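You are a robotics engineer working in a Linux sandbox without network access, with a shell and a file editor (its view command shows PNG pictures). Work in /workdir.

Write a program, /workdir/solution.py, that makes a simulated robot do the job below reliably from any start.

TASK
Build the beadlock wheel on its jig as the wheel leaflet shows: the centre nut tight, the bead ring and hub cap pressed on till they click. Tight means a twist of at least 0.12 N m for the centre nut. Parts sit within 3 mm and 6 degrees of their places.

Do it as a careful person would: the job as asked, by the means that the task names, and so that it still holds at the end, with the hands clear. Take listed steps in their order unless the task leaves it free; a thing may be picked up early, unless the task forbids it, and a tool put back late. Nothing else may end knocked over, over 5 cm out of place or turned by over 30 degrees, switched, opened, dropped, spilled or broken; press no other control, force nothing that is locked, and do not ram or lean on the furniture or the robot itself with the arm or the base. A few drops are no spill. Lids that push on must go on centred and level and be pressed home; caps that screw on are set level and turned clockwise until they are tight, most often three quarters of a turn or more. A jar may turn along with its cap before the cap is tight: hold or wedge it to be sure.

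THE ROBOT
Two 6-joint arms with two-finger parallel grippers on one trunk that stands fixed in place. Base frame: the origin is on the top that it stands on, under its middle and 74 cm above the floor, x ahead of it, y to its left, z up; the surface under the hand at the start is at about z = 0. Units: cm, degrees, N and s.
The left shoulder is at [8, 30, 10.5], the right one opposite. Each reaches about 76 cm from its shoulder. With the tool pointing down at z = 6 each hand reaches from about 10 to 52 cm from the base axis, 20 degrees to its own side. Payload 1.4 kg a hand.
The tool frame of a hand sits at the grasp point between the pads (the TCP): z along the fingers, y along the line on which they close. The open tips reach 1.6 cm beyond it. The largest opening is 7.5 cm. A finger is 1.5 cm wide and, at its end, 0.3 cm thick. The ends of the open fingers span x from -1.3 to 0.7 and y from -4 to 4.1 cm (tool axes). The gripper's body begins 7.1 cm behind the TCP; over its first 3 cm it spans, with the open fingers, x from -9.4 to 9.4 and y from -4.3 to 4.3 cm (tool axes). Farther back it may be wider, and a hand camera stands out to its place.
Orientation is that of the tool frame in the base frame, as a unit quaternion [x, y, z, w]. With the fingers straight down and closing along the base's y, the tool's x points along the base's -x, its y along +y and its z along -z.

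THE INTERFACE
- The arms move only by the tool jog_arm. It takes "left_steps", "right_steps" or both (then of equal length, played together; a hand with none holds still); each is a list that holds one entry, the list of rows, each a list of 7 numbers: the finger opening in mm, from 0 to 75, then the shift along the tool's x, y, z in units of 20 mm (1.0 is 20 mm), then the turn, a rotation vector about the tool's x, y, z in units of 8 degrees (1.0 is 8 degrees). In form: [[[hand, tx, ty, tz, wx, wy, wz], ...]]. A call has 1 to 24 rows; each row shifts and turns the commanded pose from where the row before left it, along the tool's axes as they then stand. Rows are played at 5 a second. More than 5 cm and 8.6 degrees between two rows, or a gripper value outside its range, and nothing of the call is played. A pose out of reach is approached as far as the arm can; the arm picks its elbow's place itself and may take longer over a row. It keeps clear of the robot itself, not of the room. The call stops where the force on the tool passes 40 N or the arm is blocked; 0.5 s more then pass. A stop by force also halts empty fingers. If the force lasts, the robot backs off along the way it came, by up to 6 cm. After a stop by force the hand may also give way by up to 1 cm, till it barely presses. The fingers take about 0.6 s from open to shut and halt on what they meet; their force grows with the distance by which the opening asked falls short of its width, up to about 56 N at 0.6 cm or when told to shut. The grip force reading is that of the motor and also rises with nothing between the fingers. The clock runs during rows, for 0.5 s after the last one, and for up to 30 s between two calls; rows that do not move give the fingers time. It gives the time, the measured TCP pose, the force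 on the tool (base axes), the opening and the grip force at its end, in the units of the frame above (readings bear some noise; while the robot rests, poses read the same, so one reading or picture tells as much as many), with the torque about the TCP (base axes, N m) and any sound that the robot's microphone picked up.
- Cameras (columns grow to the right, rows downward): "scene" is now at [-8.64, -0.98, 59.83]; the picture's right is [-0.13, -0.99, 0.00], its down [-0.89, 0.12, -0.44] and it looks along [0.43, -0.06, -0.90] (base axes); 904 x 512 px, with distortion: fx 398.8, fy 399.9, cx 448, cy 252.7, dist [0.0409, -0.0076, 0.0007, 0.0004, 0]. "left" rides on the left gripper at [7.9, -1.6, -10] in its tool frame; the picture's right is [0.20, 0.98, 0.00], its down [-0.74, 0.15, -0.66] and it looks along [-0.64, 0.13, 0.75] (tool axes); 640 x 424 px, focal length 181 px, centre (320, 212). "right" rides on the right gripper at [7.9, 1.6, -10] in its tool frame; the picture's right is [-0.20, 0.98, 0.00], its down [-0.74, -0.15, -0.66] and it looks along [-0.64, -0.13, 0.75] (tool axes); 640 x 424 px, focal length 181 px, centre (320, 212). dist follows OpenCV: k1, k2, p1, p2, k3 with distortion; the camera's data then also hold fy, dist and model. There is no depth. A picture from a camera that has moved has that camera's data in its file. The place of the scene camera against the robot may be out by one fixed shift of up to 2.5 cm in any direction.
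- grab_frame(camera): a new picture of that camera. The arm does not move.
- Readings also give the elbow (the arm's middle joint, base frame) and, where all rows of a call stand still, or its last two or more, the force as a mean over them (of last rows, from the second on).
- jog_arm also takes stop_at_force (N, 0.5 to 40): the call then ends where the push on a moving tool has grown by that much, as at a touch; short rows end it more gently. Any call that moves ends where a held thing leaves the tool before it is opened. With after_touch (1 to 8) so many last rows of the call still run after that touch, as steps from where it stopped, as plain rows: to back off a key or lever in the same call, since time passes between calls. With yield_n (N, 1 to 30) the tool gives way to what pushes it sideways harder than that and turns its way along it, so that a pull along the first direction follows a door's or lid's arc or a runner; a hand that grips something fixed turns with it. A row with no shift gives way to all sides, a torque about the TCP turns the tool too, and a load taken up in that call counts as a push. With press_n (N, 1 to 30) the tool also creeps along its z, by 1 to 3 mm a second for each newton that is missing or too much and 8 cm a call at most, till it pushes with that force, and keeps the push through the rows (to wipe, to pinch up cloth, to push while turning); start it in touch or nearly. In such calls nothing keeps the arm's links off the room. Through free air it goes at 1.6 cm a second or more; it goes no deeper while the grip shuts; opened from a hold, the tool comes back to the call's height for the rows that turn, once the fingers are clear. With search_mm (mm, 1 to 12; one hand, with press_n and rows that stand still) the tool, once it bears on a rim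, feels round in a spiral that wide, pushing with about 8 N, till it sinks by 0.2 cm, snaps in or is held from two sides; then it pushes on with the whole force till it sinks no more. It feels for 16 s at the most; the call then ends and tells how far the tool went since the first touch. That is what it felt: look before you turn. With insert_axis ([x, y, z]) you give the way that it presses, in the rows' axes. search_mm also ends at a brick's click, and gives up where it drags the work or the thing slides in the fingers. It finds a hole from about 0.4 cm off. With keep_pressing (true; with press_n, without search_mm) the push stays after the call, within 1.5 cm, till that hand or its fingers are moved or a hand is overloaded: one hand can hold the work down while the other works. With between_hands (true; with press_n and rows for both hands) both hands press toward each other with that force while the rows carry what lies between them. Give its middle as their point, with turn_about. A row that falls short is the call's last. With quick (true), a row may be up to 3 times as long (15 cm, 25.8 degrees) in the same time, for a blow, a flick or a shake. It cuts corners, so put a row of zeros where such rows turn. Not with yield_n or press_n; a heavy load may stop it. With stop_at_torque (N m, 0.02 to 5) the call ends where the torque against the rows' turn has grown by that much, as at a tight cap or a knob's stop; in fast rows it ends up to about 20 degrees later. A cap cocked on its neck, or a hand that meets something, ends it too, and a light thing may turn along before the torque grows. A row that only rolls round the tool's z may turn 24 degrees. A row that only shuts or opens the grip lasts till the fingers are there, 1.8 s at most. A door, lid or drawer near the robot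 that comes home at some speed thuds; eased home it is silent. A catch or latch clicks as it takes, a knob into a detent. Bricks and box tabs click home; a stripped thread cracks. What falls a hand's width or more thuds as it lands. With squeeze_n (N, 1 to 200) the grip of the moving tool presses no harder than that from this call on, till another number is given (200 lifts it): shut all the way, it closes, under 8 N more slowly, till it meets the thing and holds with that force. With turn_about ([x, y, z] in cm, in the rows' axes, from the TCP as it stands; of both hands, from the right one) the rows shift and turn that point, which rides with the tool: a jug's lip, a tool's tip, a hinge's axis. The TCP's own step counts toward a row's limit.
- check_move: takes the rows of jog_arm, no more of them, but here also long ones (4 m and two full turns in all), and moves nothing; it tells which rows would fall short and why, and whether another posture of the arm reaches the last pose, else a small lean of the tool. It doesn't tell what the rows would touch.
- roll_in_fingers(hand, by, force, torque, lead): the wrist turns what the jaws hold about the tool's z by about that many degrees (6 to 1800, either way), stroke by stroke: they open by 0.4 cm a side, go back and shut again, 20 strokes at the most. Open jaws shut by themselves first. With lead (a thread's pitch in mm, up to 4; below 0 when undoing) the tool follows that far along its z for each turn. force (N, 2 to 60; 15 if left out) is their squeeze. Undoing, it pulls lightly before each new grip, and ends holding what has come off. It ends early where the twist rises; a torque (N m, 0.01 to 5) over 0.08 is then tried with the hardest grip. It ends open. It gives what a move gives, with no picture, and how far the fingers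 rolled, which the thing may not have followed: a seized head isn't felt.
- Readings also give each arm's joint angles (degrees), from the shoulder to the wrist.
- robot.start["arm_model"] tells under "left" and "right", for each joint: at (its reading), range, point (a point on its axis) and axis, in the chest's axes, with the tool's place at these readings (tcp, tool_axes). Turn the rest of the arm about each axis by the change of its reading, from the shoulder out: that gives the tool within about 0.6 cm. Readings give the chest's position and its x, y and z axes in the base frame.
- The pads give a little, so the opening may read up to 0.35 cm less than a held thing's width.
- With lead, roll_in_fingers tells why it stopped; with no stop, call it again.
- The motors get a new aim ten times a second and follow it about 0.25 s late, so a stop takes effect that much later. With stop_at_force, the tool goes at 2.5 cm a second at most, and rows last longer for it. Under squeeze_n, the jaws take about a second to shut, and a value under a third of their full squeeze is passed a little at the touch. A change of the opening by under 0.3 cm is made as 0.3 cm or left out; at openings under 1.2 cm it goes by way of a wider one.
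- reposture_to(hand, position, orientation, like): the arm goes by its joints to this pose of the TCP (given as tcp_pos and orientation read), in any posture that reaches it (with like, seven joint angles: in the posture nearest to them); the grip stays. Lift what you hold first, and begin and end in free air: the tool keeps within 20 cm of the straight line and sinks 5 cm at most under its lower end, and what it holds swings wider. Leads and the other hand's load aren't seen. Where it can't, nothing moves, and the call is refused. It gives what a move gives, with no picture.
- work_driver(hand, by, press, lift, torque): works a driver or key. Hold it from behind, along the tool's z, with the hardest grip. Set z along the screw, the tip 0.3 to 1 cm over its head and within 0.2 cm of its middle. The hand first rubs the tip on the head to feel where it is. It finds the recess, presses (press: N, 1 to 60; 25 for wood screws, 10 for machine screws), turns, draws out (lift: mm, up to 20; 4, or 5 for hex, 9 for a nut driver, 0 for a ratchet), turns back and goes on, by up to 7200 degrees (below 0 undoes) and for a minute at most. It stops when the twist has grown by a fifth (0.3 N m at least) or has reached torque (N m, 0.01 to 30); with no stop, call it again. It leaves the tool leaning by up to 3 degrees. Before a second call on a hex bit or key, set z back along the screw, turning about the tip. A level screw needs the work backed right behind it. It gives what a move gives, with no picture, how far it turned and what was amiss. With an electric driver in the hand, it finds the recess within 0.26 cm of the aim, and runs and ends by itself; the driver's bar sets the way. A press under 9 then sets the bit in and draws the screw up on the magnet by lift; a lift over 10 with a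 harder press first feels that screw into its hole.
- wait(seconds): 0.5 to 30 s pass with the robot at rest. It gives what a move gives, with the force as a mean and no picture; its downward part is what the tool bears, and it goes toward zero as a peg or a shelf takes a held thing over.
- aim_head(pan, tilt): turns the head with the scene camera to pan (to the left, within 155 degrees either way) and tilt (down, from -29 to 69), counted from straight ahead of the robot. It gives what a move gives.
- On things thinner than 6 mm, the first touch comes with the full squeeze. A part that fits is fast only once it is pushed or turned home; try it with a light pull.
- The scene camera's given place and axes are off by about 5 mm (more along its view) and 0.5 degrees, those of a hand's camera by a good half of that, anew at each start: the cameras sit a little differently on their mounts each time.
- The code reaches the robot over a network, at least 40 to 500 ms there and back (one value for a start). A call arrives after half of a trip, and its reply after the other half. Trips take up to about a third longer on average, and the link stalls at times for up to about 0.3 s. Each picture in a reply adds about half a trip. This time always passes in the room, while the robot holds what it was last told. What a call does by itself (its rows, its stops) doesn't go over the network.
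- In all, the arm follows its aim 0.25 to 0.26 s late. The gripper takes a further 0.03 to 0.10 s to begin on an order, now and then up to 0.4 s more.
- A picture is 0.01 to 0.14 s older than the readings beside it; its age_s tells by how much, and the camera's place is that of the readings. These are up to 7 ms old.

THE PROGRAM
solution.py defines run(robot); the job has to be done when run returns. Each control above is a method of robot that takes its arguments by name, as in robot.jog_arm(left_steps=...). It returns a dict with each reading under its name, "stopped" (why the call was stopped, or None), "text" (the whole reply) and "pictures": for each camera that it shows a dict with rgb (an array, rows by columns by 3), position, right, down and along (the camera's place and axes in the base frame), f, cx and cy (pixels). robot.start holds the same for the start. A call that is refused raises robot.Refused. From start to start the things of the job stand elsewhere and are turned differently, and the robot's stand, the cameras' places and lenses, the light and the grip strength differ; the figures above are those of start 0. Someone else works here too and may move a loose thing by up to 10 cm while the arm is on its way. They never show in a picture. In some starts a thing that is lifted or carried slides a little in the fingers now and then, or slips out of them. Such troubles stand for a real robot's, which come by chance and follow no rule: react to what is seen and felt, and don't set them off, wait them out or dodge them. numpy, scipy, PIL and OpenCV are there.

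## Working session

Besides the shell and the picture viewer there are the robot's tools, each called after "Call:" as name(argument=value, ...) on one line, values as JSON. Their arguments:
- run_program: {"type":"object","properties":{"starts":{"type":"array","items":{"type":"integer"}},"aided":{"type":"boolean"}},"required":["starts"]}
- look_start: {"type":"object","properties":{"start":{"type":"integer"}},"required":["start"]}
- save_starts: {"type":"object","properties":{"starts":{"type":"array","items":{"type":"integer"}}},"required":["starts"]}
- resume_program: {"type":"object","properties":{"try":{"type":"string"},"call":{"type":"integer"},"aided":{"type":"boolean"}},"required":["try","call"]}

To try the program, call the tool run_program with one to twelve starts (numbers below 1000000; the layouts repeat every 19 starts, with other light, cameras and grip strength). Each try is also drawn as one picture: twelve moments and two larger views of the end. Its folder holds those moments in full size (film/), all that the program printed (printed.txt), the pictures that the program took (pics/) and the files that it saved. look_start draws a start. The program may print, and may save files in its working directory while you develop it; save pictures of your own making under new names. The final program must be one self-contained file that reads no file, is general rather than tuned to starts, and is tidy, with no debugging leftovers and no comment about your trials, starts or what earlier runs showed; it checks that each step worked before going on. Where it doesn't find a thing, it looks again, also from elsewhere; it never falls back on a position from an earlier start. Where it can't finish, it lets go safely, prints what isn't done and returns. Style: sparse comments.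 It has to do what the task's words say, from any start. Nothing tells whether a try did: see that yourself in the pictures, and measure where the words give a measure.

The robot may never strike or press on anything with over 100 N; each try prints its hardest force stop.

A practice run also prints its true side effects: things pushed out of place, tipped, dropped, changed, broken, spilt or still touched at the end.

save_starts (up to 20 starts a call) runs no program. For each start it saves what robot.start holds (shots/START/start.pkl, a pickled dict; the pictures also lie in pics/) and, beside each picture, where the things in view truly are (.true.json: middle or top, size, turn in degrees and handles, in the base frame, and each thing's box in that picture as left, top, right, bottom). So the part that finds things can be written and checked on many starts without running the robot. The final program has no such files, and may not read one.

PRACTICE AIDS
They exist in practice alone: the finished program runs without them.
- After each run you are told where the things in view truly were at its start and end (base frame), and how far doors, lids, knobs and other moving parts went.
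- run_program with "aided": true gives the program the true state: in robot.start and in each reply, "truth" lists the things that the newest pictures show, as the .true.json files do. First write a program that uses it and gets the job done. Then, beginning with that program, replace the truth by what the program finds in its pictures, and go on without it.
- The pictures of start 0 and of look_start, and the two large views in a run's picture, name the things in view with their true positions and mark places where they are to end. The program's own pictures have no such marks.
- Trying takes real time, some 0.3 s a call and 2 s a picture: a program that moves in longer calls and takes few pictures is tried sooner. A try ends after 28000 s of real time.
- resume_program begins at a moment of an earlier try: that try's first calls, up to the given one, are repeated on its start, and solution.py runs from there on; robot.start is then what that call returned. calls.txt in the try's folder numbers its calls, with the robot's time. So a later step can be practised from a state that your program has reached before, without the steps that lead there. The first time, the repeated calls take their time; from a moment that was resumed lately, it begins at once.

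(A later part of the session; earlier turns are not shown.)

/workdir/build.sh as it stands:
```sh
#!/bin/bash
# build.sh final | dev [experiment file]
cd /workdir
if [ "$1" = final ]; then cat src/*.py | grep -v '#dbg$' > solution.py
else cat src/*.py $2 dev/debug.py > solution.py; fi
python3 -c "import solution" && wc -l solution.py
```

```bash
cd /workdir && cat src/g_bench.py
```

```text
# ---------------------------------------------------------------- keeping track of the bench

class Wheel(Thing):
    """What has been built so far. Its frame is the jig's, turned along with the rear half."""

    def __init__(self):
        super().__init__(JIG, frame())
        self.fitted = []
        self.landmarks = JIG

    @property
    def on_top(self):
        return [Part(kind, self.pose @ frame(place)) for kind, place in self.fitted[-3:]]

    def count(self, kind):
        return sum(other is kind for other, _ in self.fitted)

    def covers(self, part, margin=0.0):
        """The share of the part that lies under the wheel."""
        return self.hides(part.middle + 200 * UP, part.skin, -margin).mean()

    def seats(self, kind):
        """The poses, in the wheel's frame, in which the part would be in its place."""
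        if kind is not WEIGHT:
            return [frame(kind.seat * UP, turn * UP) for turn in np.arange(0, 360, kind.period or 15)]
        taken = [place for other, place in self.fitted if other is WEIGHT]
        return [frame(place) for place in POCKETS + kind.seat * UP if all(norm(place - other) > 1 for other in taken)]

    def perches(self, kind):
        """Poses in which a fallen part may have come to rest on the wheel: in its place, or leaning outward."""
        poses = self.seats(kind)[:kind.count]
        if not kind.small:
            for way, (out, tilt, z) in itertools.product(compass(12), lattice((0.5, 1), (25, 45), np.arange(1, 9, 0.7))):
                upright = frame(out * kind.shape.radius * way + z * UP)
                poses.append(turned_about_middle(kind, upright, tilt * np.cross(UP, way)))
        return [self.pose @ pose for pose in poses]

    def seat_at(self, kind, pose):
        """The free seat that a part in this pose fills, or None."""
        if tilt_of(pose) < (12 if kind.small else 5):
            for seat in self.seats(kind):
                if norm(Part(kind, self.pose @ seat).middle - Part(kind, pose).middle) < 0.33:
                    return seat
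        return None

    def add(self, kind, seat):
        self.fitted.append((kind, seat[:3, 3]))
        self.reshape()

    def take_off(self):
        """No longer counts the last part as fitted, and returns it."""
        part = self.on_top[-1]
        self.fitted.pop()
        self.reshape()
        return part

    def fasten(self):
        kind = self.take_off().kind
        self.add(kind, frame((kind.seat - kind.sink) * UP))

    def reshape(self):
        tubes = [(kind, tube) for kind, place in self.fitted for tube in kind.shape.shifted(place).tubes]
        covered = (FRONT.seat + 0.5) * self.count(FRONT)
        self.shape = Shape(*JIG.tubes, *(tube for _, tube in tubes))
        self.landmarks = Shape(*[tube for kind, tube in tubes if kind is not TYRE and tube[5] > covered] or JIG.tubes)

    def locate(self, view):
        """The wheel's pose as it appears in this picture."""
        if self.count(TYRE):
            view = view.behind([Thing(TYRE.shape.shifted(TYRE.seat * UP), self.pose)])
        pockets_show = self.count(REAR) and not self.count(INNER)
        pose, score = fit([view], self.landmarks, self.pose, [0.08, 0.08, 0.03, 0, 0, 3 * pockets_show])
        tile(view, [(self.landmarks, pose)] + view.blockers[1:2], f'wheel {score:.2f}')  #dbg
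        note('  wheel', (pose[:3, 3] - self.place) * 10, heading(pose[:, 0]), score)  #dbg
        if score < (0.03 if self.count(FRONT) else 0.08):
            raise Failure("the wheel is not as it was left")
        self.pose = frame(self.place, pose[:3, :3])
        return pose


class Bench:
    """Finds the jig and the loose parts, and keeps their poses up to date."""

    def __init__(self, robot, room):
        self.robot, self.room = robot, room
        self.workers = []
        self.jig, self.wheel = Thing(JIG_PLATE, frame()), Wheel()
        self.scene_shift = frame()

    @property
    def loose(self):
        return [thing for thing in self.room.things if isinstance(thing, Part)]

    def scene(self):
        picture = self.robot.grab_frame(camera="scene")["pictures"]["scene"]
        view = View(picture, self.scene_shift @ View.reported_pose(picture))
        keep(None, view)  #dbg
        return view

    def set_up(self):
        self.room.make_way(None)
        for pan in (None, 0, -40, 40):
            if pan is not None:
                self.robot.aim_head(pan=pan, tilt=58)
            scene = self.scene()
            if (guess := find_jig(scene)) is not None:
                break
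        else:
            raise Failure("the jig was not found")
        self.jig.pose = guess
        views = self.calibrate()
        self.scene_shift = frame(self.jig.place - guess[:3, 3])
        scene.pose = self.scene_shift @ scene.pose
        self.wheel.pose = self.jig.pose
        self.room.things += [self.jig, self.wheel]
        self.survey(views + [scene], KINDS)

    def viewpoints(self, arm, target, count):
        """Poses that show the target from postures that differ as much as they can."""
        poses = []
        for turn, pitch, distance, slant in lattice((-80, -40, 0, 40, 80), (0, 20, 40), (19, 26), (10, 25, 38)):
            turned = tool_turn(heading(target - arm.base) + turn, pitch)
            sight = turned @ rotation(slant * LEFT) @ arm.mount[:3, 2]
            pose = frame(target - distance * sight - turned @ arm.mount[:3, 3], turned)
            hand = apply(pose, hand_skin(7.5)) - self.jig.place
            gap = min(self.room.clearance(arm, pose), hand[:, 2].min() - CLUTTER, FLANK - np.abs(hand[:, 1]).max())
            if gap > 1.5 and arm.margin(pose) > 5 and self.room.leeway(arm, pose) > BERTH:
                poses.append(pose)
        if len(poses) < count:
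            return []
        postures = np.array([arm.solve(pose) for pose in poses]) * (2, 1, 1, 1, 1.5, 0.5)
        chosen = [int(np.argmax([pose[2, 3] for pose in poses]))]
        while len(chosen) < count:
            chosen.append(int(norm(postures[:, None] - postures[chosen]).min(1).argmax()))
        return [poses[k] for k in chosen[:1] + sorted(chosen[1:], key=lambda k: postures[k, 5])]

    def calibrate(self):
        calibration, shots, self.workers = Calibration(self.room.arms, self.jig), {}, []
        for arm in self.room.arms:
            shots[arm] = []
            for pose in self.viewpoints(arm, self.jig.place + UP, 10):
                self.room.travel(arm, pose)
                shots[arm].append(arm.snapshot())
                keep(arm, arm.view(*shots[arm][-1])); DBG['views'][-1]['joints'] = shots[arm][-1][1]  #dbg
            if shots[arm]:
                calibrate_mount(arm, [picture for picture, *_ in shots[arm]])
                if sum(calibration.add(arm, shot) for shot in shots[arm]) >= 5:
                    self.workers.append(arm)
                note('cal', arm.side, arm.errors[:6], calibration.values[:6], calibration.rms.max(), len(calibration.rms), self.jig.place)  #dbg
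                self.room.park(arm)
        if not self.workers:
            raise Failure("neither hand's camera could make out the jig")
        for e, v in zip([e for e in DBG['views'] if 'joints' in e], [arm.view(*shot) for arm in shots for shot in shots[arm]]): e.update(pose=v.pose, tool=v.blockers[0][1])  #dbg
        return [arm.view(*shot) for arm in shots for shot in shots[arm]]

    def missing(self, kind):
        return kind.count - self.wheel.count(kind) - sum(part.kind is kind for part in self.loose)

    def others(self, part):
        return [thing for thing in self.loose + [self.wheel] if thing is not part]

    def is_free(self, pose, kind, but=None):
        return all(norm(thing.place[:2] - pose[:2, 3]) > thing.shape.radius + kind.shape.radius - 0.5
                   for thing in self.loose if thing is not but) and norm(pose[:2, 3] - self.jig.place[:2]) > 4

    def survey(self, views, kinds):
        found = [(support, pose, kind) for kind in kinds for pose, support in tally(views, kind, self.jig.place)]
        for support, pose, kind in sorted(found, key=lambda entry: -entry[0]):
            if support > 0.15: note('found' if self.is_free(pose, kind) and self.missing(kind) else '  spurned', kind.name, pose[:2, 3], support)  #dbg
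            if support > 0.15 and self.missing(kind) and self.is_free(pose, kind):
                self.room.things.append(Part(kind, pose))
        corners = [thing.place + sign * (thing.shape.radius + 3) for thing in self.loose for sign in (-1, 1)]
        corners += [self.jig.place - 14, self.jig.place + 14, *(self.room.surveyed or [])]
        self.room.surveyed = np.min(corners, axis=0), np.max(corners, axis=0)

    def track(self, view, part):
        """Tells whether the picture shows the part, where it was or where someone has moved it to."""
        view, kind = view.behind(self.others(part)), part.kind
        pose, score = pinpoint(view, kind, part.pose, 0.8)
        first = score  #dbg
        for other, likely in sightings(view, kind, self.jig.place) if score < 0.25 else []:
            if likely > max(0.25, score + 0.1) and norm(other[:3, 3] - part.place) < 14 and self.is_free(other, kind, part):
                pose, score = pinpoint(view, kind, other, 0.3)
        if first < 0.2 or norm(difference(pose, part.pose)[0]) > 0.8 or norm(view.eye - part.place) < 21: note('  track', kind.name, *difference(pose, part.pose), first, score, round(norm(view.eye - part.place)))  #dbg
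        if first < 0.2 or norm(view.eye - part.place) < 21: tile(view, [(part.shape, pose)], f'track {score:.2f}')  #dbg
        if score > 0.14:
            part.pose = pose
        return score > 0.14

    def review(self, view, but=None):
        for part in self.loose:
            in_sight = view.behind(self.others(part)).shows(apply(part.pose, part.shape.skin)).mean() > 0.8
            if part is not but and in_sight and view.pixel_size(part.place) < 0.2:
                self.track(view, part)

    def sift(self, view, part):
        """The view with all that is known to be something else set aside."""
        alike = [other for other in self.loose + self.wheel.on_top if other.kind.colour == part.kind.colour]
        return view.behind(self.others(part)).discounting(other for other in alike if other is not part and part.kind.small)

    def look_around(self, spot):
        """Pictures of a spot from several sides. Where the arms lack room, they aim nearer to the jig."""
        for target in np.linspace(spot, self.jig.place + 10 * UP, 5):
            for arm in sorted(self.workers, key=lambda arm: abs(norm(spot - arm.base) - 32)):
                views = []
                for pose in self.viewpoints(arm, target, 4):
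                    self.room.make_way(arm)
                    self.room.travel(arm, pose)
                    views.append(arm.look())
                if views:
                    return views
        raise Failure("no hand has room to look around")

    def could_rest(self, part):
        """Whether the part would rest on the table or on something, without cutting into it."""
        if part.place[0] > self.jig.place[0] + 23 or any(norm(part.middle - other.middle) < 1.1 for other in self.loose):
            return False
        if not part.kind.small and self.wheel.covers(part) > 0.6:
            return False
        waist = apply(part.pose, part.shape.skin * (1, 1, 0) + part.shape.height / 2 * UP * part.kind.small)
        gap = min(thing.distance(np.vstack([part.skin, waist])) for thing in self.loose + [self.wheel, self.jig])
        lies_flat = norm(part.skin - Part(part.kind, laid_flat(part.kind, part.pose)).skin).max() < 0.9
        borne = (part.kind.small or self.is_free(part.pose, part.kind)) if lies_flat else gap < 0.9
        return borne and min(gap, part.skin[:, 2].min()) > -0.45

    def hints(self, part):
        """Spots worth a closer look: where the part was, what the head's camera suggests, and all round the jig."""
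        yield part.place * (1, 1, 0)
        self.room.make_way(None)
        places = likely_places(self.sift(self.scene(), part), part.kind, self.jig.place)
        places = [place for place in places if self.is_free(frame(place), part.kind)]
        yield from sorted(places, key=lambda place: norm(place - part.place))[:2]
        yield from self.jig.place + compass(4, -90) * (14, 20, 0)

    def identify(self, views, part):
        """The pose in which these pictures show the lost part, or None."""
        views, kind = [self.sift(view, part) for view in views], part.kind
        guesses = [frame(place) for view in views for level in np.arange(0, 9.5, 0.8)
                   for place in likely_places(view, kind, self.jig.place, level)]
        guesses += self.wheel.perches(kind)
        guesses = [pose for pose in guesses if self.could_rest(Part(kind, pose)) or (kind is INNER and pose[2, 3] < 2)]
        found = locate(views, kind, guesses)
        for pose, score in sorted(found, key=lambda entry: -entry[1]):
            mistaken = kind is CAP and np.mean([is_thumb_nut(view, pose) for view in views]) > 0.4
            note('  located', kind.name, Part(kind, pose).middle, tilt_of(pose), score, mistaken, self.could_rest(Part(kind, pose)))  #dbg
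            if score > 0.17 and not mistaken and self.could_rest(Part(kind, pose)):
                for view in views: tile(view, [(kind.shape, pose)], 'located')  #dbg
                return pose
            if score < 0.17: break  #dbg
        return None

    def search(self, part):
        haze = Thing(Shape((0, 0, 0, 12, 0, part.skin[:, 2].max())), frame(part.place * (1, 1, 0)))
        for spot in self.hints(part):
            self.room.things.append(haze)
            try:
                views = self.look_around(spot)
            finally:
                self.room.things.remove(haze)
            for view in views[:2]:
                self.review(view)
            if (pose := self.identify(views, part)) is not None:
                return pose
        raise Missing(f"the {part.kind.name} was not found")

    def find(self, kind):
        """A loose part of this kind, searched for if it has been lost or not seen yet."""
        parts = sorted((part for part in self.loose if part.kind is kind), key=lambda part: not part.lost)
        part = parts[0] if parts else Part(kind, self.jig.pose)
        if part.lost or not parts:
            self.room.things = [thing for thing in self.room.things if thing is not part]
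            try:
                part.lost = True
                part.pose, part.lost = self.search(part), False
            finally:
                self.room.things.insert(0, part)
        return part

    def book(self, part):
        """Counts the part as fitted if it is in its place, and tells whether it is."""
        seat = self.wheel.seat_at(part.kind, part.pose)
        if seat is not None:
            self.room.things.remove(part)
            self.wheel.add(part.kind, seat)
        return seat is not None

    def free_spot(self, part, arm):
        """A place near the jig with room for the part and the hand."""
        spots = self.jig.place + grid(20, 2)
        spots = spots[(spots[:, 0] < self.jig.place[0] + 12) & (norm(spots - arm.base) > 17 + part.shape.radius)]
        gaps = [norm((spots - thing.place)[:, :2]) - thing.shape.radius - part.shape.radius
                for thing in self.room.things + [Thing(HEAD_POST, frame())] if thing is not part]
        return spots[np.argmin(((norm(spots - arm.base) - 28) / 4) ** 2 + np.maximum(9 - np.min(gaps, axis=0), 0) ** 2)]
```

```bash
cd /workdir && cat src/h_handling.py
```

```text
# ---------------------------------------------------------------- picking and placing

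PAD = np.array([0, 0, FINGERTIP - 0.45])
GRIP_ROOM = 1.4
PITCHES = 0, 8, -8, 16, -16, 24, -24, 32, -32, 39, -39, 45, -45
DETOUR_COST = 12


class Handling:
    """Brings one part to the wheel, or first to a spot and pose from which that can be done."""

    def __init__(self, bench, part):
        self.bench, self.room, self.wheel = bench, bench.room, bench.wheel
        self.part, self.kind, self.clicks = part, part.kind, bench.room.clicks
        self.opening = round(min(self.kind.width + GRIP_ROOM, 7.5), 1)
        self.look_rise = 1.5 + min(self.kind.shape.height - self.kind.tips, 2)

    def grasps(self, arm, pitch):
        part, (along, aside) = self.part, self.kind.offset
        tips = max(apply(frame(turn=-pitch * LEFT), lattice((-0.55, 0.6), [0], [FINGERTIP]) - PAD)[:, 2])
        yaws = heading(part.place - arm.base) + np.arange(-105, 106, 15)
        if tilt_of(part.pose) < 55 or not (self.kind.small or self.kind is INNER):
            lean = rotation(tilt_of(part.pose) * unit(np.cross(UP, part.pose[:3, 2])))
            pad = apply(part.pose, (self.kind.tips + tips) * UP)
            return [frame(pad, lean @ tool_turn(yaw, pitch)) @ frame((along, side, 0) - PAD)
                    for yaw in yaws for side in {aside, -aside}]
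        if tilt_of(part.pose) < 135:
            yaws = heading(part.pose[:, 2]) + np.array([0, 180])
        pad = np.append(part.middle[:2], max(part.middle[2], part.skin[:, 2].min() + 0.15 + tips))
        turns = [tool_turn(yaw, pitch) for yaw in yaws]
        return [frame(pad - 0.45 * turn[:, 2] * (1, 1, 0), turn) @ frame(-PAD) for turn in turns]

    def cost(self, arm, pose, rise, skip=()):
        """How awkward a pose is, if the tool must also come straight down to it from the given rise."""
        joints = arm.solve(pose)
        margin = arm.kinematics.margin(joints)
        if margin < 3 or (margin := min(margin, arm.margin(nudged(pose, rise * UP)))) < 3:
            return np.inf
        leeway, points = self.room.leeway(arm, pose), apply(pose, hand_skin(self.opening))
        if min(leeway + 0.3, points[:, 2].min(), apply(pose, HAND_BODY)[:, 2].min() - 0.6) < 0:
            return np.inf
        room = min(self.room.elbow_room(points, [self.part, *skip]), leeway)
        posture = ((joints[5] / 110) ** 2 + (joints[0] / 100) ** 2 + 0.2 * max(-20 - joints[1], 0)
                   + (max(60 - joints[2], 0) / 20) ** 2 + 0.06 * max(8 - margin, 0) ** 2)
        return posture + 4 * max(1.6 - room, 0) ** 2 + 0.25 * max(BERTH - leeway, 0) ** 2

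    def grasp_cost(self, arm, grasp):
        """Adds for a turn of the hand, a blocked sight of the part and like grasps that have been tried."""
        turned = norm(difference(grasp, arm.pose)[1]) > 5
        hidden = self.wheel.hides(apply(self.above(grasp), arm.mount[:3, 3]), self.part.skin).mean()
        repeats = sum(norm(difference(grasp, tried)[1]) < 25 for tried in self.part.tried)
        return self.cost(arm, grasp, self.look_rise) + 0.5 * turned + 4 * hidden + 1.5 * repeats ** 2

    def best_seat(self, arm, grip):
        """The cost of the seat that suits this grip best, and that seat."""
        seats = self.wheel.seats(self.kind)
        if self.kind is WEIGHT:
            # The stud has to pass between the fingers.
            facing = heading(inverse(grip)[:, 1]) - 90
            seats = [nudged(seat, turn=(heading(seat[:, 3]) + turn - facing) * UP) for seat in seats for turn in (0, 180)]
        costs = [self.cost(arm, self.wheel.pose @ seat @ inverse(grip), self.kind.entry + 1.5, [self.wheel])
                 for seat in seats]
        return min(costs), seats[np.argmin(costs)]

    def best_rest(self, arm, grip):
        """The cost of setting the part down on a free spot, upright or else on its side, and the tool's pose there."""
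        spot, best = self.bench.free_spot(self.part, arm), (np.inf, None)
        for pitch, turn in itertools.product(PITCHES, range(-90, 91, 30)):
            pose = frame(turn=tool_turn(heading(spot - arm.base) + turn, pitch))
            held = Thing(self.kind.shape, self.kind.righted(pose @ grip))
            tilt = tilt_of(held.pose)
            if (lean := min(tilt, abs(tilt - 90))) < 21:
                low = min(held.skin[:, 2].min(), apply(pose, hand_skin(self.opening))[:, 2].min() - 0.1)
                pose = nudged(pose, spot - np.append(held.middle[:2], low))
                cost = self.cost(arm, pose, 2) + (lean / 6) ** 2 + 20 * (tilt > 45)
                best = min(best, (cost, pose), key=lambda option: option[0])
        return best

    def plan(self, arms):
        """The arm and grasp that serve best, and whether they can take the part straight to its seat."""
        part, least, best = self.part, np.inf, None
        for pitch, arm in itertools.product(PITCHES, arms):
            floor = (pitch / 16) ** 2
            if floor > least:
                break
            poses = self.grasps(arm, pitch)
            costs = [floor + self.grasp_cost(arm, pose) for pose in poses]
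            for k in np.argsort(costs)[:6]:
                if costs[k] < least:
                    grip = inverse(poses[k]) @ part.pose
                    direct = self.best_seat(arm, grip)[0] if tilt_of(part.pose) < 4 else np.inf
                    detour = DETOUR_COST + self.best_rest(arm, grip)[0] if direct > DETOUR_COST else np.inf
                    total = costs[k] + min(direct, detour)
                    if total < least and self.room.allows(arm, poses[k]) and self.room.allows(arm, self.above(poses[k])):
                        least, best = total, (arm, poses[k], direct < detour)
        if best is None:
            raise Failure(f"no hand can take hold of the {self.kind.name}")
        note('plan', part.kind.name, best[0].side, best[2], least, 'pitch', 180 - tilt_of(best[1]), best[0].solve(best[1]).round())  #dbg
        return best

    def above(self, grasp):
        return nudged(grasp, self.look_rise * UP)

    def sight(self, arm, pose):
        """Tells whether the part shows from this pose, or else from higher up, out of the hand's shadow."""
        for rise in (0, 6):
            self.room.travel(arm, self.room.raised(arm, pose, pose[2, 3] + rise))
            view = arm.look()
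            self.bench.review(view, but=self.part)
            if self.bench.track(view, self.part):
                return True
        return False

    def approach(self):
        """Brings a hand over the part, till a picture from there bears out the plan."""
        part = self.part
        for _ in range(4):
            arm, grasp, _ = self.plan(self.bench.workers)
            self.room.make_way(arm)
            arm.opening, expected = min(self.opening + 2.5, 7.5), part.place
            part.tried.append(grasp)
            if not self.sight(arm, self.above(grasp)):
                break
            part.tried.pop()
            if norm(part.place - expected) < 1.5:
                return self.plan([arm])
        raise part.lose("is not where it was")

    def pick(self, arm, grasp):
        self.part.tried.append(grasp)
        arm.opening = self.opening
        if norm(difference(grasp, arm.pose)[1]) > 5:
            self.room.travel(arm, self.above(grasp))
        else:
            arm.move(self.above(grasp), 0.5)
        self.room.slide(arm, grasp)
        arm.settle(grasp, 0.1, 0.2)
        if arm.pose[2, 3] > grasp[2, 3] + 0.5:
            raise self.part.lose("is in the fingers' way")
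        arm.set_fingers(0, squeeze_n=self.kind.squeeze)
        note('gripped', arm.gap, arm.reply[arm.side + '_grip_force'], difference(arm.pose, grasp)[0] * 10)  #dbg
        if abs(arm.gap - self.kind.width) > min(0.22 * self.kind.width, 0.45):
            raise self.part.lose("is not between the fingers")
        arm.load, arm.grip = self.part, inverse(arm.pose) @ self.part.pose
        arm.grip[1, 3] = np.sign(arm.grip[1, 3]) * self.kind.offset[1]
        self.measure_grip(arm, arm.look(), lifted=False)

    def draw_clear(self, arm):
        """A part that reaches under the wheel would hook it on the way up."""
        part = self.part
        outward = (part.middle - self.wheel.place) * (1, 1, 0)
        if norm(outward) > max(0.9 * part.shape.radius, 2.2) and self.wheel.covers(part, 0.3) > 0:
            arm.move(nudged(arm.pose, 2.5 * unit(outward) + 0.5 * UP), 0.4, free=False)

    def check_hold(self, arm):
        if arm.gap < self.kind.width - 0.6:
            raise Failure(f"the {self.kind.name} slipped out of the fingers")

    def measure_grip(self, arm, view, lifted=True):
        """Fits the held part in the picture: it may have slid along the pads."""
        self.check_hold(arm)
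        view, kind, tool = self.bench.sift(view, self.part), self.kind, arm.pose
        held = Thing(kind.shape, expected := tool @ arm.grip)
        if lifted and self.wheel.hides(view.eye, held.skin).mean() > 0.3:
            return held
        aside, sight = tool[:3, 1], unit(held.middle - view.eye)
        level = unit(np.cross(aside, UP))
        along = unit(np.cross(sight, aside)) if lifted else level
        swivel = np.r_[np.radians(np.cross(UP, held.place - apply(tool, PAD))), UP]
        spread = [np.r_[0.12 * along, 0, 0, 0], np.r_[0.03 * aside, 0, 0, 0], 2 * swivel * (kind in (REAR, TYRE))]
        if lifted and not kind.small:
            slides = lattice(np.arange(-0.7, 0.75, 0.07), np.arange(-1.68, 0.45, 0.07)) @ [level, UP]
        else:
            slides = np.outer(np.arange(-0.9, 0.91, 0.05), along)
        pose, score = refit(view, kind, expected, slides, np.transpose(spread))
        note('  grip', *(np.array(difference(inverse(tool) @ pose, arm.grip)) * [[10], [1]]).round(1), score, arm.gap)  #dbg
        tile(view, [(kind.shape, pose)], f'grip {score:.2f}')  #dbg
        DBG['views'][-1].update(held=KINDS.index(kind), lifted=lifted, got=pose, score=score, wheel=(self.wheel.shape.tubes, self.wheel.pose))  #dbg
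        if score > 0.1:
            # One picture does not tell well which way a part went, so a fresh grip is better.
            shift = pose[:3, 3] - held.place
            slid = norm(shift - 0.6 * sight * (shift @ sight)) > (0.24 if kind.small else 0.4)
            if lifted and slid and len(self.part.tried) < 4:
                raise Failure(f"the {kind.name} slid in the fingers")
            arm.grip = inverse(tool) @ pose
        return Thing(kind.shape, tool @ arm.grip)

    def line_up(self, arm, seat, offset):
        """Holds the part just over its seat, by sight. Returns the tool's pose for the part seated."""
        for _ in range(3):
            view = arm.look()
            held = self.measure_grip(arm, view)
            goal = self.wheel.locate(view.behind([held])) @ seat @ inverse(arm.grip) @ frame(offset * AHEAD)
            shift, turn = difference(goal, arm.pose)
            arm.settle(nudged(goal, (self.kind.entry + 0.5) * UP), sway=0.2)
            if norm(shift[:2]) < 0.3 and norm(turn) < 3:
                break
        return goal

    def work_in(self, arm, goal):
        """Lowers the part on the arm's own give, and circles where it catches. Tells whether it went in."""
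        radius, near = 0, np.clip(0.45 * self.kind.entry, 0.26, 0.45)
        for _ in range(16):
            height = arm.pose[2, 3] - goal[2, 3]
            push = nudged(goal, max(height - (0.6 if radius else 1.2), -0.4) * UP)
            circle = [nudged(push, radius * spoke) for spoke in compass(12)] + [push] if radius else []
            arm.follow(line(nudged(goal, height * UP), push, 0.25) + circle + [push], free=False)
            left = arm.pose[2, 3] - goal[2, 3]
            note('  work', radius, height, '->', (difference(arm.pose, goal)[0] * 10).round(1), arm.force, arm.gap)  #dbg
            self.check_hold(arm)
            if self.room.clicks > self.clicks or (left < near and push[2, 3] < goal[2, 3] - 0.2):
                return True
            radius = radius + 0.17 if left > push[2, 3] - goal[2, 3] + 0.3 else 0
            if radius > 0.55:
                break
        return left < max(self.kind.entry - 0.8, 0.65 * self.kind.entry)

    def seat(self, arm):
        """Carries the held part to the wheel and sets it in its place."""
        _, seat = self.best_seat(arm, arm.grip)

        def hover():
            return nudged(self.wheel.pose @ seat @ inverse(arm.grip), (self.kind.entry + 0.6) * UP)

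        self.room.travel(arm, self.room.raised(arm, hover(), self.room.clear_height(arm, hover(), 0.6)))
        if arm.pose[2, 3] > hover()[2, 3] + 1:
            self.measure_grip(arm, arm.look())
        self.room.slide(arm, hover())
        for offset in (0, 0.22, -0.22):
            if self.work_in(arm, self.line_up(arm, seat, offset)):
                self.part.pose = self.wheel.pose @ seat
                return self.let_go(arm)
            arm.move(nudged(arm.pose, (hover()[2, 3] - arm.pose[2, 3]) * UP), free=False)
        raise Failure(f"the {self.kind.name} would not go into its place")

    def let_go(self, arm):
        arm.set_fingers(arm.gap + (0.6 if self.kind is WEIGHT else 0.9))
        arm.load = None
        self.room.rise(arm)
        arm.set_fingers(7.5)

    def put_down(self, arm):
        _, goal = self.best_rest(arm, arm.grip)
        if goal is None:
            raise Failure(f"there is no room to put the {self.kind.name} down")
        self.room.travel(arm, nudged(goal, 1.2 * UP))
        arm.move(nudged(goal, -0.25 * UP), 0.3, free=False)
        self.part.pose = laid_flat(self.kind, arm.pose @ arm.grip)
        note('put down', self.part.place, tilt_of(goal @ arm.grip), 180 - tilt_of(goal), difference(arm.pose, goal)[0] * 10, arm.force)  #dbg
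        self.let_go(arm)

    def check_seated(self, arm):
        view, part = self.bench.sift(arm.look(), self.part), self.part
        rises = lattice([0], [0], np.arange(0, self.kind.entry + 0.3, 0.07))
        pose, score = refit(view, self.kind, part.pose, rises, [0.1, 0.1, 0.05, 1, 1, 3 * (self.kind is REAR)])
        note('seated', self.kind.name, *(np.array(difference(pose, part.pose)) * [[10], [1]]).round(1), score, likeness(view, self.kind, pose))  #dbg
        tile(view, [(self.kind.shape, pose)], 'seated')  #dbg
        in_place = score > 0.06 and self.wheel.seat_at(self.kind, pose) is not None
        if not in_place and self.room.clicks == self.clicks:
            raise part.lose("does not seem to be in its place")

    def carry(self):
        arm, grasp, direct = self.approach()
        self.pick(arm, grasp)
        self.draw_clear(arm)
        if direct:
            self.seat(arm)
            self.check_seated(arm)
        else:
            self.put_down(arm)
```

```bash
cd /workdir && cat src/i_fastening.py src/j_job.py
```

```text
# ---------------------------------------------------------------- pressing and tightening

THREAD_PITCH = 0.125
NUT_TURN = 360 * NUT.sink / THREAD_PITCH
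NUT_TORQUE = 0.23
PEG_PLAY = 8


class Fastening:
    def __init__(self, bench):
        self.bench, self.room, self.wheel = bench, bench.room, bench.wheel
        self.arm = self.centre = None
        self.turned, self.tight, self.idle_torques = 0.0, False, [0.0]

    def over_stud(self, arm, height, turn=0):
        """The tool's pose with the fingertips at this height on the wheel's axis."""
        turned = tool_turn(heading(self.centre - arm.base) + turn)
        return frame(self.centre * (1, 1, 0) + height * UP, turned) @ frame((0.05, 0, -FINGERTIP))

    def reach_over(self, height, opening, turn=0):
        """Brings the handier arm over the stud, and finds the wheel's axis from there."""
        def handiness(arm):
            return min(arm.margin(self.over_stud(arm, height + 1)), 6) + (not self.room.parked(arm))

        self.centre = self.wheel.place
        arm = self.arm = max(self.bench.workers, key=handiness)
        self.room.make_way(arm)
        arm.opening = 7.5
        pose = self.over_stud(arm, height, turn)
        self.room.travel(arm, self.room.raised(arm, pose, pose[2, 3] + 1))
        self.centre = self.wheel.locate(arm.look())[:3, 3]
        arm.set_fingers(opening)
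        return arm

    def press_home(self, kind):
        """Presses on the bead ring or the hub cap with growing force, and tells whether it clicked."""
        top, clicks = kind.seat + kind.shape.height, self.room.clicks
        opening, hardest = (4.6, 34) if kind is BEAD else (0, 26)
        for turn in (0, 70, -70):
            arm = self.reach_over(top, opening, turn)
            pose = self.over_stud(arm, top, turn)
            arm.settle(nudged(pose, 0.4 * UP), 0.1, 0.2)
            arm.move(pose, 0.25, free=False)
            for force in range(6, hardest + 1, 4):
                arm.press(pose, force)
                note('  press', force, (difference(arm.pose, pose)[0] * 10).round(1), arm.force)  #dbg
                if self.room.clicks > clicks or norm(difference(arm.pose, pose)[0][:2]) > 0.35:
                    break
            arm.press(pose, 0)
            self.room.rise(arm)
            if self.room.clicks > clicks:
                self.wheel.fasten()
                return True
        return False

    def on_nut(self, turn):
        """The fingers follow the nut only part of its way down, to keep clear of the bead ring."""
        return self.over_stud(self.arm, NUT.seat + 0.3 - 0.5 * np.clip(self.turned / NUT_TURN, 0, 1), turn)

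    @property
    def angle(self):
        return wrap(heading(self.arm.pose[:, 1]) - heading(self.on_nut(0)[:, 1]))

    def swing(self, to, **options):
        turns = np.linspace(self.angle, to, int(abs(to - self.angle) / 6.2) + 2)[1:]
        self.arm.follow([self.on_nut(turn) for turn in turns], **options)

    def grip_nut(self, turn, squeeze, tolerance):
        self.swing(turn)
        self.arm.settle(self.on_nut(turn), tolerance, 0.15)
        self.arm.set_fingers(0, squeeze_n=squeeze)
        if abs(self.arm.gap - NUT.width) > 0.45:
            raise Failure("the centre nut is not between the fingers")

    def spin(self, start, end):
        """One light stroke on the nut. Tells whether it turned freely."""
        self.grip_nut(start, 28, 0.12)
        try:
            self.swing(end, free=False, stop_at_torque=0.12 if end < start else 0.5)
            self.idle_torques.append(self.arm.torque[2])
            free = True
        except Stopped as stop:
            if "torque" not in str(stop):
                raise
            free = False
        self.turned += start - self.angle
        note('  stroke', self.turned, (difference(self.arm.pose, self.on_nut(self.angle))[0] * 10).round(1), self.arm.torque[2], self.arm.gap)  #dbg
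        self.arm.set_fingers(NUT.width + 1)
        return free

    def twist(self, start):
        """One firm stroke in small steps. Tells whether the nut came tight."""
        self.grip_nut(start, 48, 0.08)
        torques = [0.0, 0.0]
        for turn in range(start - 3, -start, -3):
            self.arm.follow([self.on_nut(turn)], free=False)
            torques.append(self.arm.torque[2] - max(np.mean(self.idle_torques), 0))
            if np.mean(torques[-3:]) > NUT_TORQUE:
                break
        note('  twist', np.array(torques), np.mean(self.idle_torques), self.arm.gap, self.arm.reply[self.arm.side + '_grip_force'])  #dbg
        self.turned += start - self.angle
        # The wheel has turned along on the jig's peg, so it is turned back to the middle of its play.
        self.swing(self.angle + PEG_PLAY, free=False)
        self.arm.set_fingers(NUT.width + 1)
        return max(np.mean(torques[-3:]), np.mean(torques[-10:]) / 0.8) > NUT_TORQUE

    def tighten(self):
        arm = self.reach_over(NUT.seat + 0.3, NUT.width + 1)
        span = [turn for turn in range(-115, 116, 5) if arm.margin(nudged(self.on_nut(turn), 0.8 * UP)) > 4]
        if len(span) < 10:
            raise Failure("no hand can turn the centre nut")
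        for _ in range(18):
            free = self.turned < 1.2 * NUT_TURN and self.spin(span[-1], span[0])
            if not free and self.twist(min(span[-1], -span[0], 50)):
                break
        else:
            raise Failure("the centre nut would not come tight")
        if self.turned < 0.6 * NUT_TURN:
            for _ in range(int(self.turned / (span[-1] - span[0])) + 1):
                self.spin(span[0], span[-1])
            raise Failure("the centre nut jammed on its way down")
        self.tight = True
        self.wheel.fasten()
        self.room.rise(arm)


# ---------------------------------------------------------------- the job

class Job:
    TRIES = 9

    def __init__(self, robot):
        self.room = Room([Arm(robot, side) for side in ("left", "right")])
        self.bench = Bench(robot, self.room)
        self.fastening = Fastening(self.bench)

    @property
    def troubles(self):
        return Failure, self.bench.robot.Refused, ValueError

    def steps_left(self):
        """What is still to be done, in the leaflet's order: each step's name and the call that does it."""
        steps = [] if self.room.things else [("find the jig", self.bench.set_up)]
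        for kind in KINDS:
            steps += [(f"fit the {kind.name}", functools.partial(self.fit, kind))] * (kind.count - self.bench.wheel.count(kind))
            if kind in (BEAD, CAP)[self.room.clicks:]:
                steps.append((f"press the {kind.name} home", functools.partial(self.press, kind)))
            if kind is NUT and not self.fastening.tight:
                steps.append(("tighten the centre nut", self.fastening.tighten))
        return steps

    def fit(self, kind):
        part = self.bench.find(kind)
        if not self.bench.book(part):
            Handling(self.bench, part).carry()
            self.bench.book(part)

    def press(self, kind):
        if not self.fastening.press_home(kind):
            if self.bench.wheel.fitted[-1][0] is not kind:
                raise Failure(f"the {kind.name} did not click")
            part = self.bench.wheel.take_off()
            self.room.things.append(part)
            raise part.lose("did not click")

    def free_hands(self):
        """Puts down what is still held, and lifts the open hands clear."""
        for arm in self.room.arms:
            if (part := arm.load) is not None:
                arm.set_fingers(0)
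                if abs(arm.gap - part.kind.width) < 0.6:
                    Handling(self.bench, part).put_down(arm)
                else:
                    arm.load, part.pose, part.lost = None, arm.pose @ arm.grip, True
            if arm.opening < 7.5:
                arm.set_fingers(arm.opening or arm.gap + 0.8)
                self.room.rise(arm)
                arm.set_fingers(7.5)

    def build(self):
        tries, troubled = collections.Counter(), False
        while steps := self.steps_left():
            name, step = steps[0]
            if not troubled: checkpoint(self, name)  #dbg
            tries[len(steps)] += 1
            if tries[len(steps)] > self.TRIES:
                return
            try:
                if troubled:
                    self.free_hands()
                    checkpoint(self, 'again')  #dbg
                troubled = False
                step()
            except self.troubles as trouble:
                print(f"Trouble: {trouble}.")
                note('TROUBLE', trouble)  #dbg
                tries[len(steps)] += self.TRIES // 2 * isinstance(trouble, Missing)
                troubled = True

    def stand_back(self):
        for _ in range(3):
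            try:
                self.free_hands()
                return self.room.make_way(None)
            except self.troubles as trouble:
                print(f"Trouble: {trouble}.")


def run(robot):
    job = Job(robot)
    try:
        job.build()
    finally:
        checkpoint(job, 'end')  #dbg
        job.stand_back()
        job.bench.scene()  #dbg
        left = dict(job.steps_left())
        print(f"Not done: {', '.join(left)}." if left else "The wheel is built.")
```

```bash
cd /workdir && ./build.sh final && awk 'length>120 {print FILENAME": "FNR": "length}' solution.py; grep -n -E "note\(|tile\(|keep\(|DBG|trace\(|checkpoint|dbg|open\(" solution.py; ls dev exp; cat dev/health.py | head -60
```

```text
1884 solution.py
solution.py: 124: 123
solution.py: 461: 121
solution.py: 766: 126
solution.py: 850: 121
solution.py: 1005: 121
solution.py: 1162: 121
solution.py: 1303: 124
solution.py: 1318: 124
solution.py: 1335: 121
solution.py: 1471: 122
solution.py: 1505: 121
solution.py: 1816: 128
165:                    tangents.append(np.tile(UP, (len(heights), 1)))
199:                tangents.append(np.tile(unit(b - a), (len(points[-1]), 1)))
451:        weights = np.triu(np.tile([0, 1.4, 1.0, 0.45, 0.4, 0.8], (6, 1))) * 0.0981
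867:    wave = np.tile(np.exp(6j * np.radians(heading(spokes.T))), 7)
dev:
ba.py
base0.py
crops.py
debug.py
ed.py
explore_common.py
fing.py
fitmodel.py
geo1.py
geo2.py
health.py
held.py
ident.py
kin.py
lib.py
mock.py
mont.py
n.sh
near.py
nut.py
r.sh
recal.py
slides.py
t.py
t2.py
tiles.py
truth.py
vv.py
where.py

exp:
drop.py
drop2.py
e1.py
e2.py
e3.py
e4.py
e5.py
e6.py
e7.py
near.py
near2.py
one.py
tyre.py
"health.py PATTERN: per step: calls/work strokes; press force, twist"
import glob,re,sys
for f in sorted(glob.glob(f'/workdir/runs/{sys.argv[1]}/notes.txt')):
    out=[]; parts=re.split(r'\[(\d+)\] ===== (.*)\n',open(f).read())
    for c,n,t,c2 in zip(parts[1::3],parts[2::3],parts[3::3],parts[4::3]):
        s=n.split()[0][0]+n.split(' the ')[-1][:2]
        if n.startswith(('fit','again')): s=s[1:]+f":{t.count(' work ')}"+''.join(f"s{x[2:]}" for x in re.findall(r'seated .*\] (\S+) ',t) if float(x)<.13)
        if ' press ' in t: s+=':'+re.findall(r'press (\d+)',t)[-1]+f"/{t.count(' press ')}"
        if ' twist ' in t: s+=':'+re.findall(r'stroke (\d+)',t)[-1]+'/'+','.join(re.findall(r'(\S+) *\]',x)[0] for x in t.split(' twist ')[1:])
        s+=''.join('*'+h[0] for h in re.findall(r"'heard': '(\w+)",t))+'!'*t.count('TROUBLE')+'R'*t.count('RESYNC')
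        if not n.startswith('find'): out.append(s)
    print(f.split('/')[-2][-5:],*out)
```

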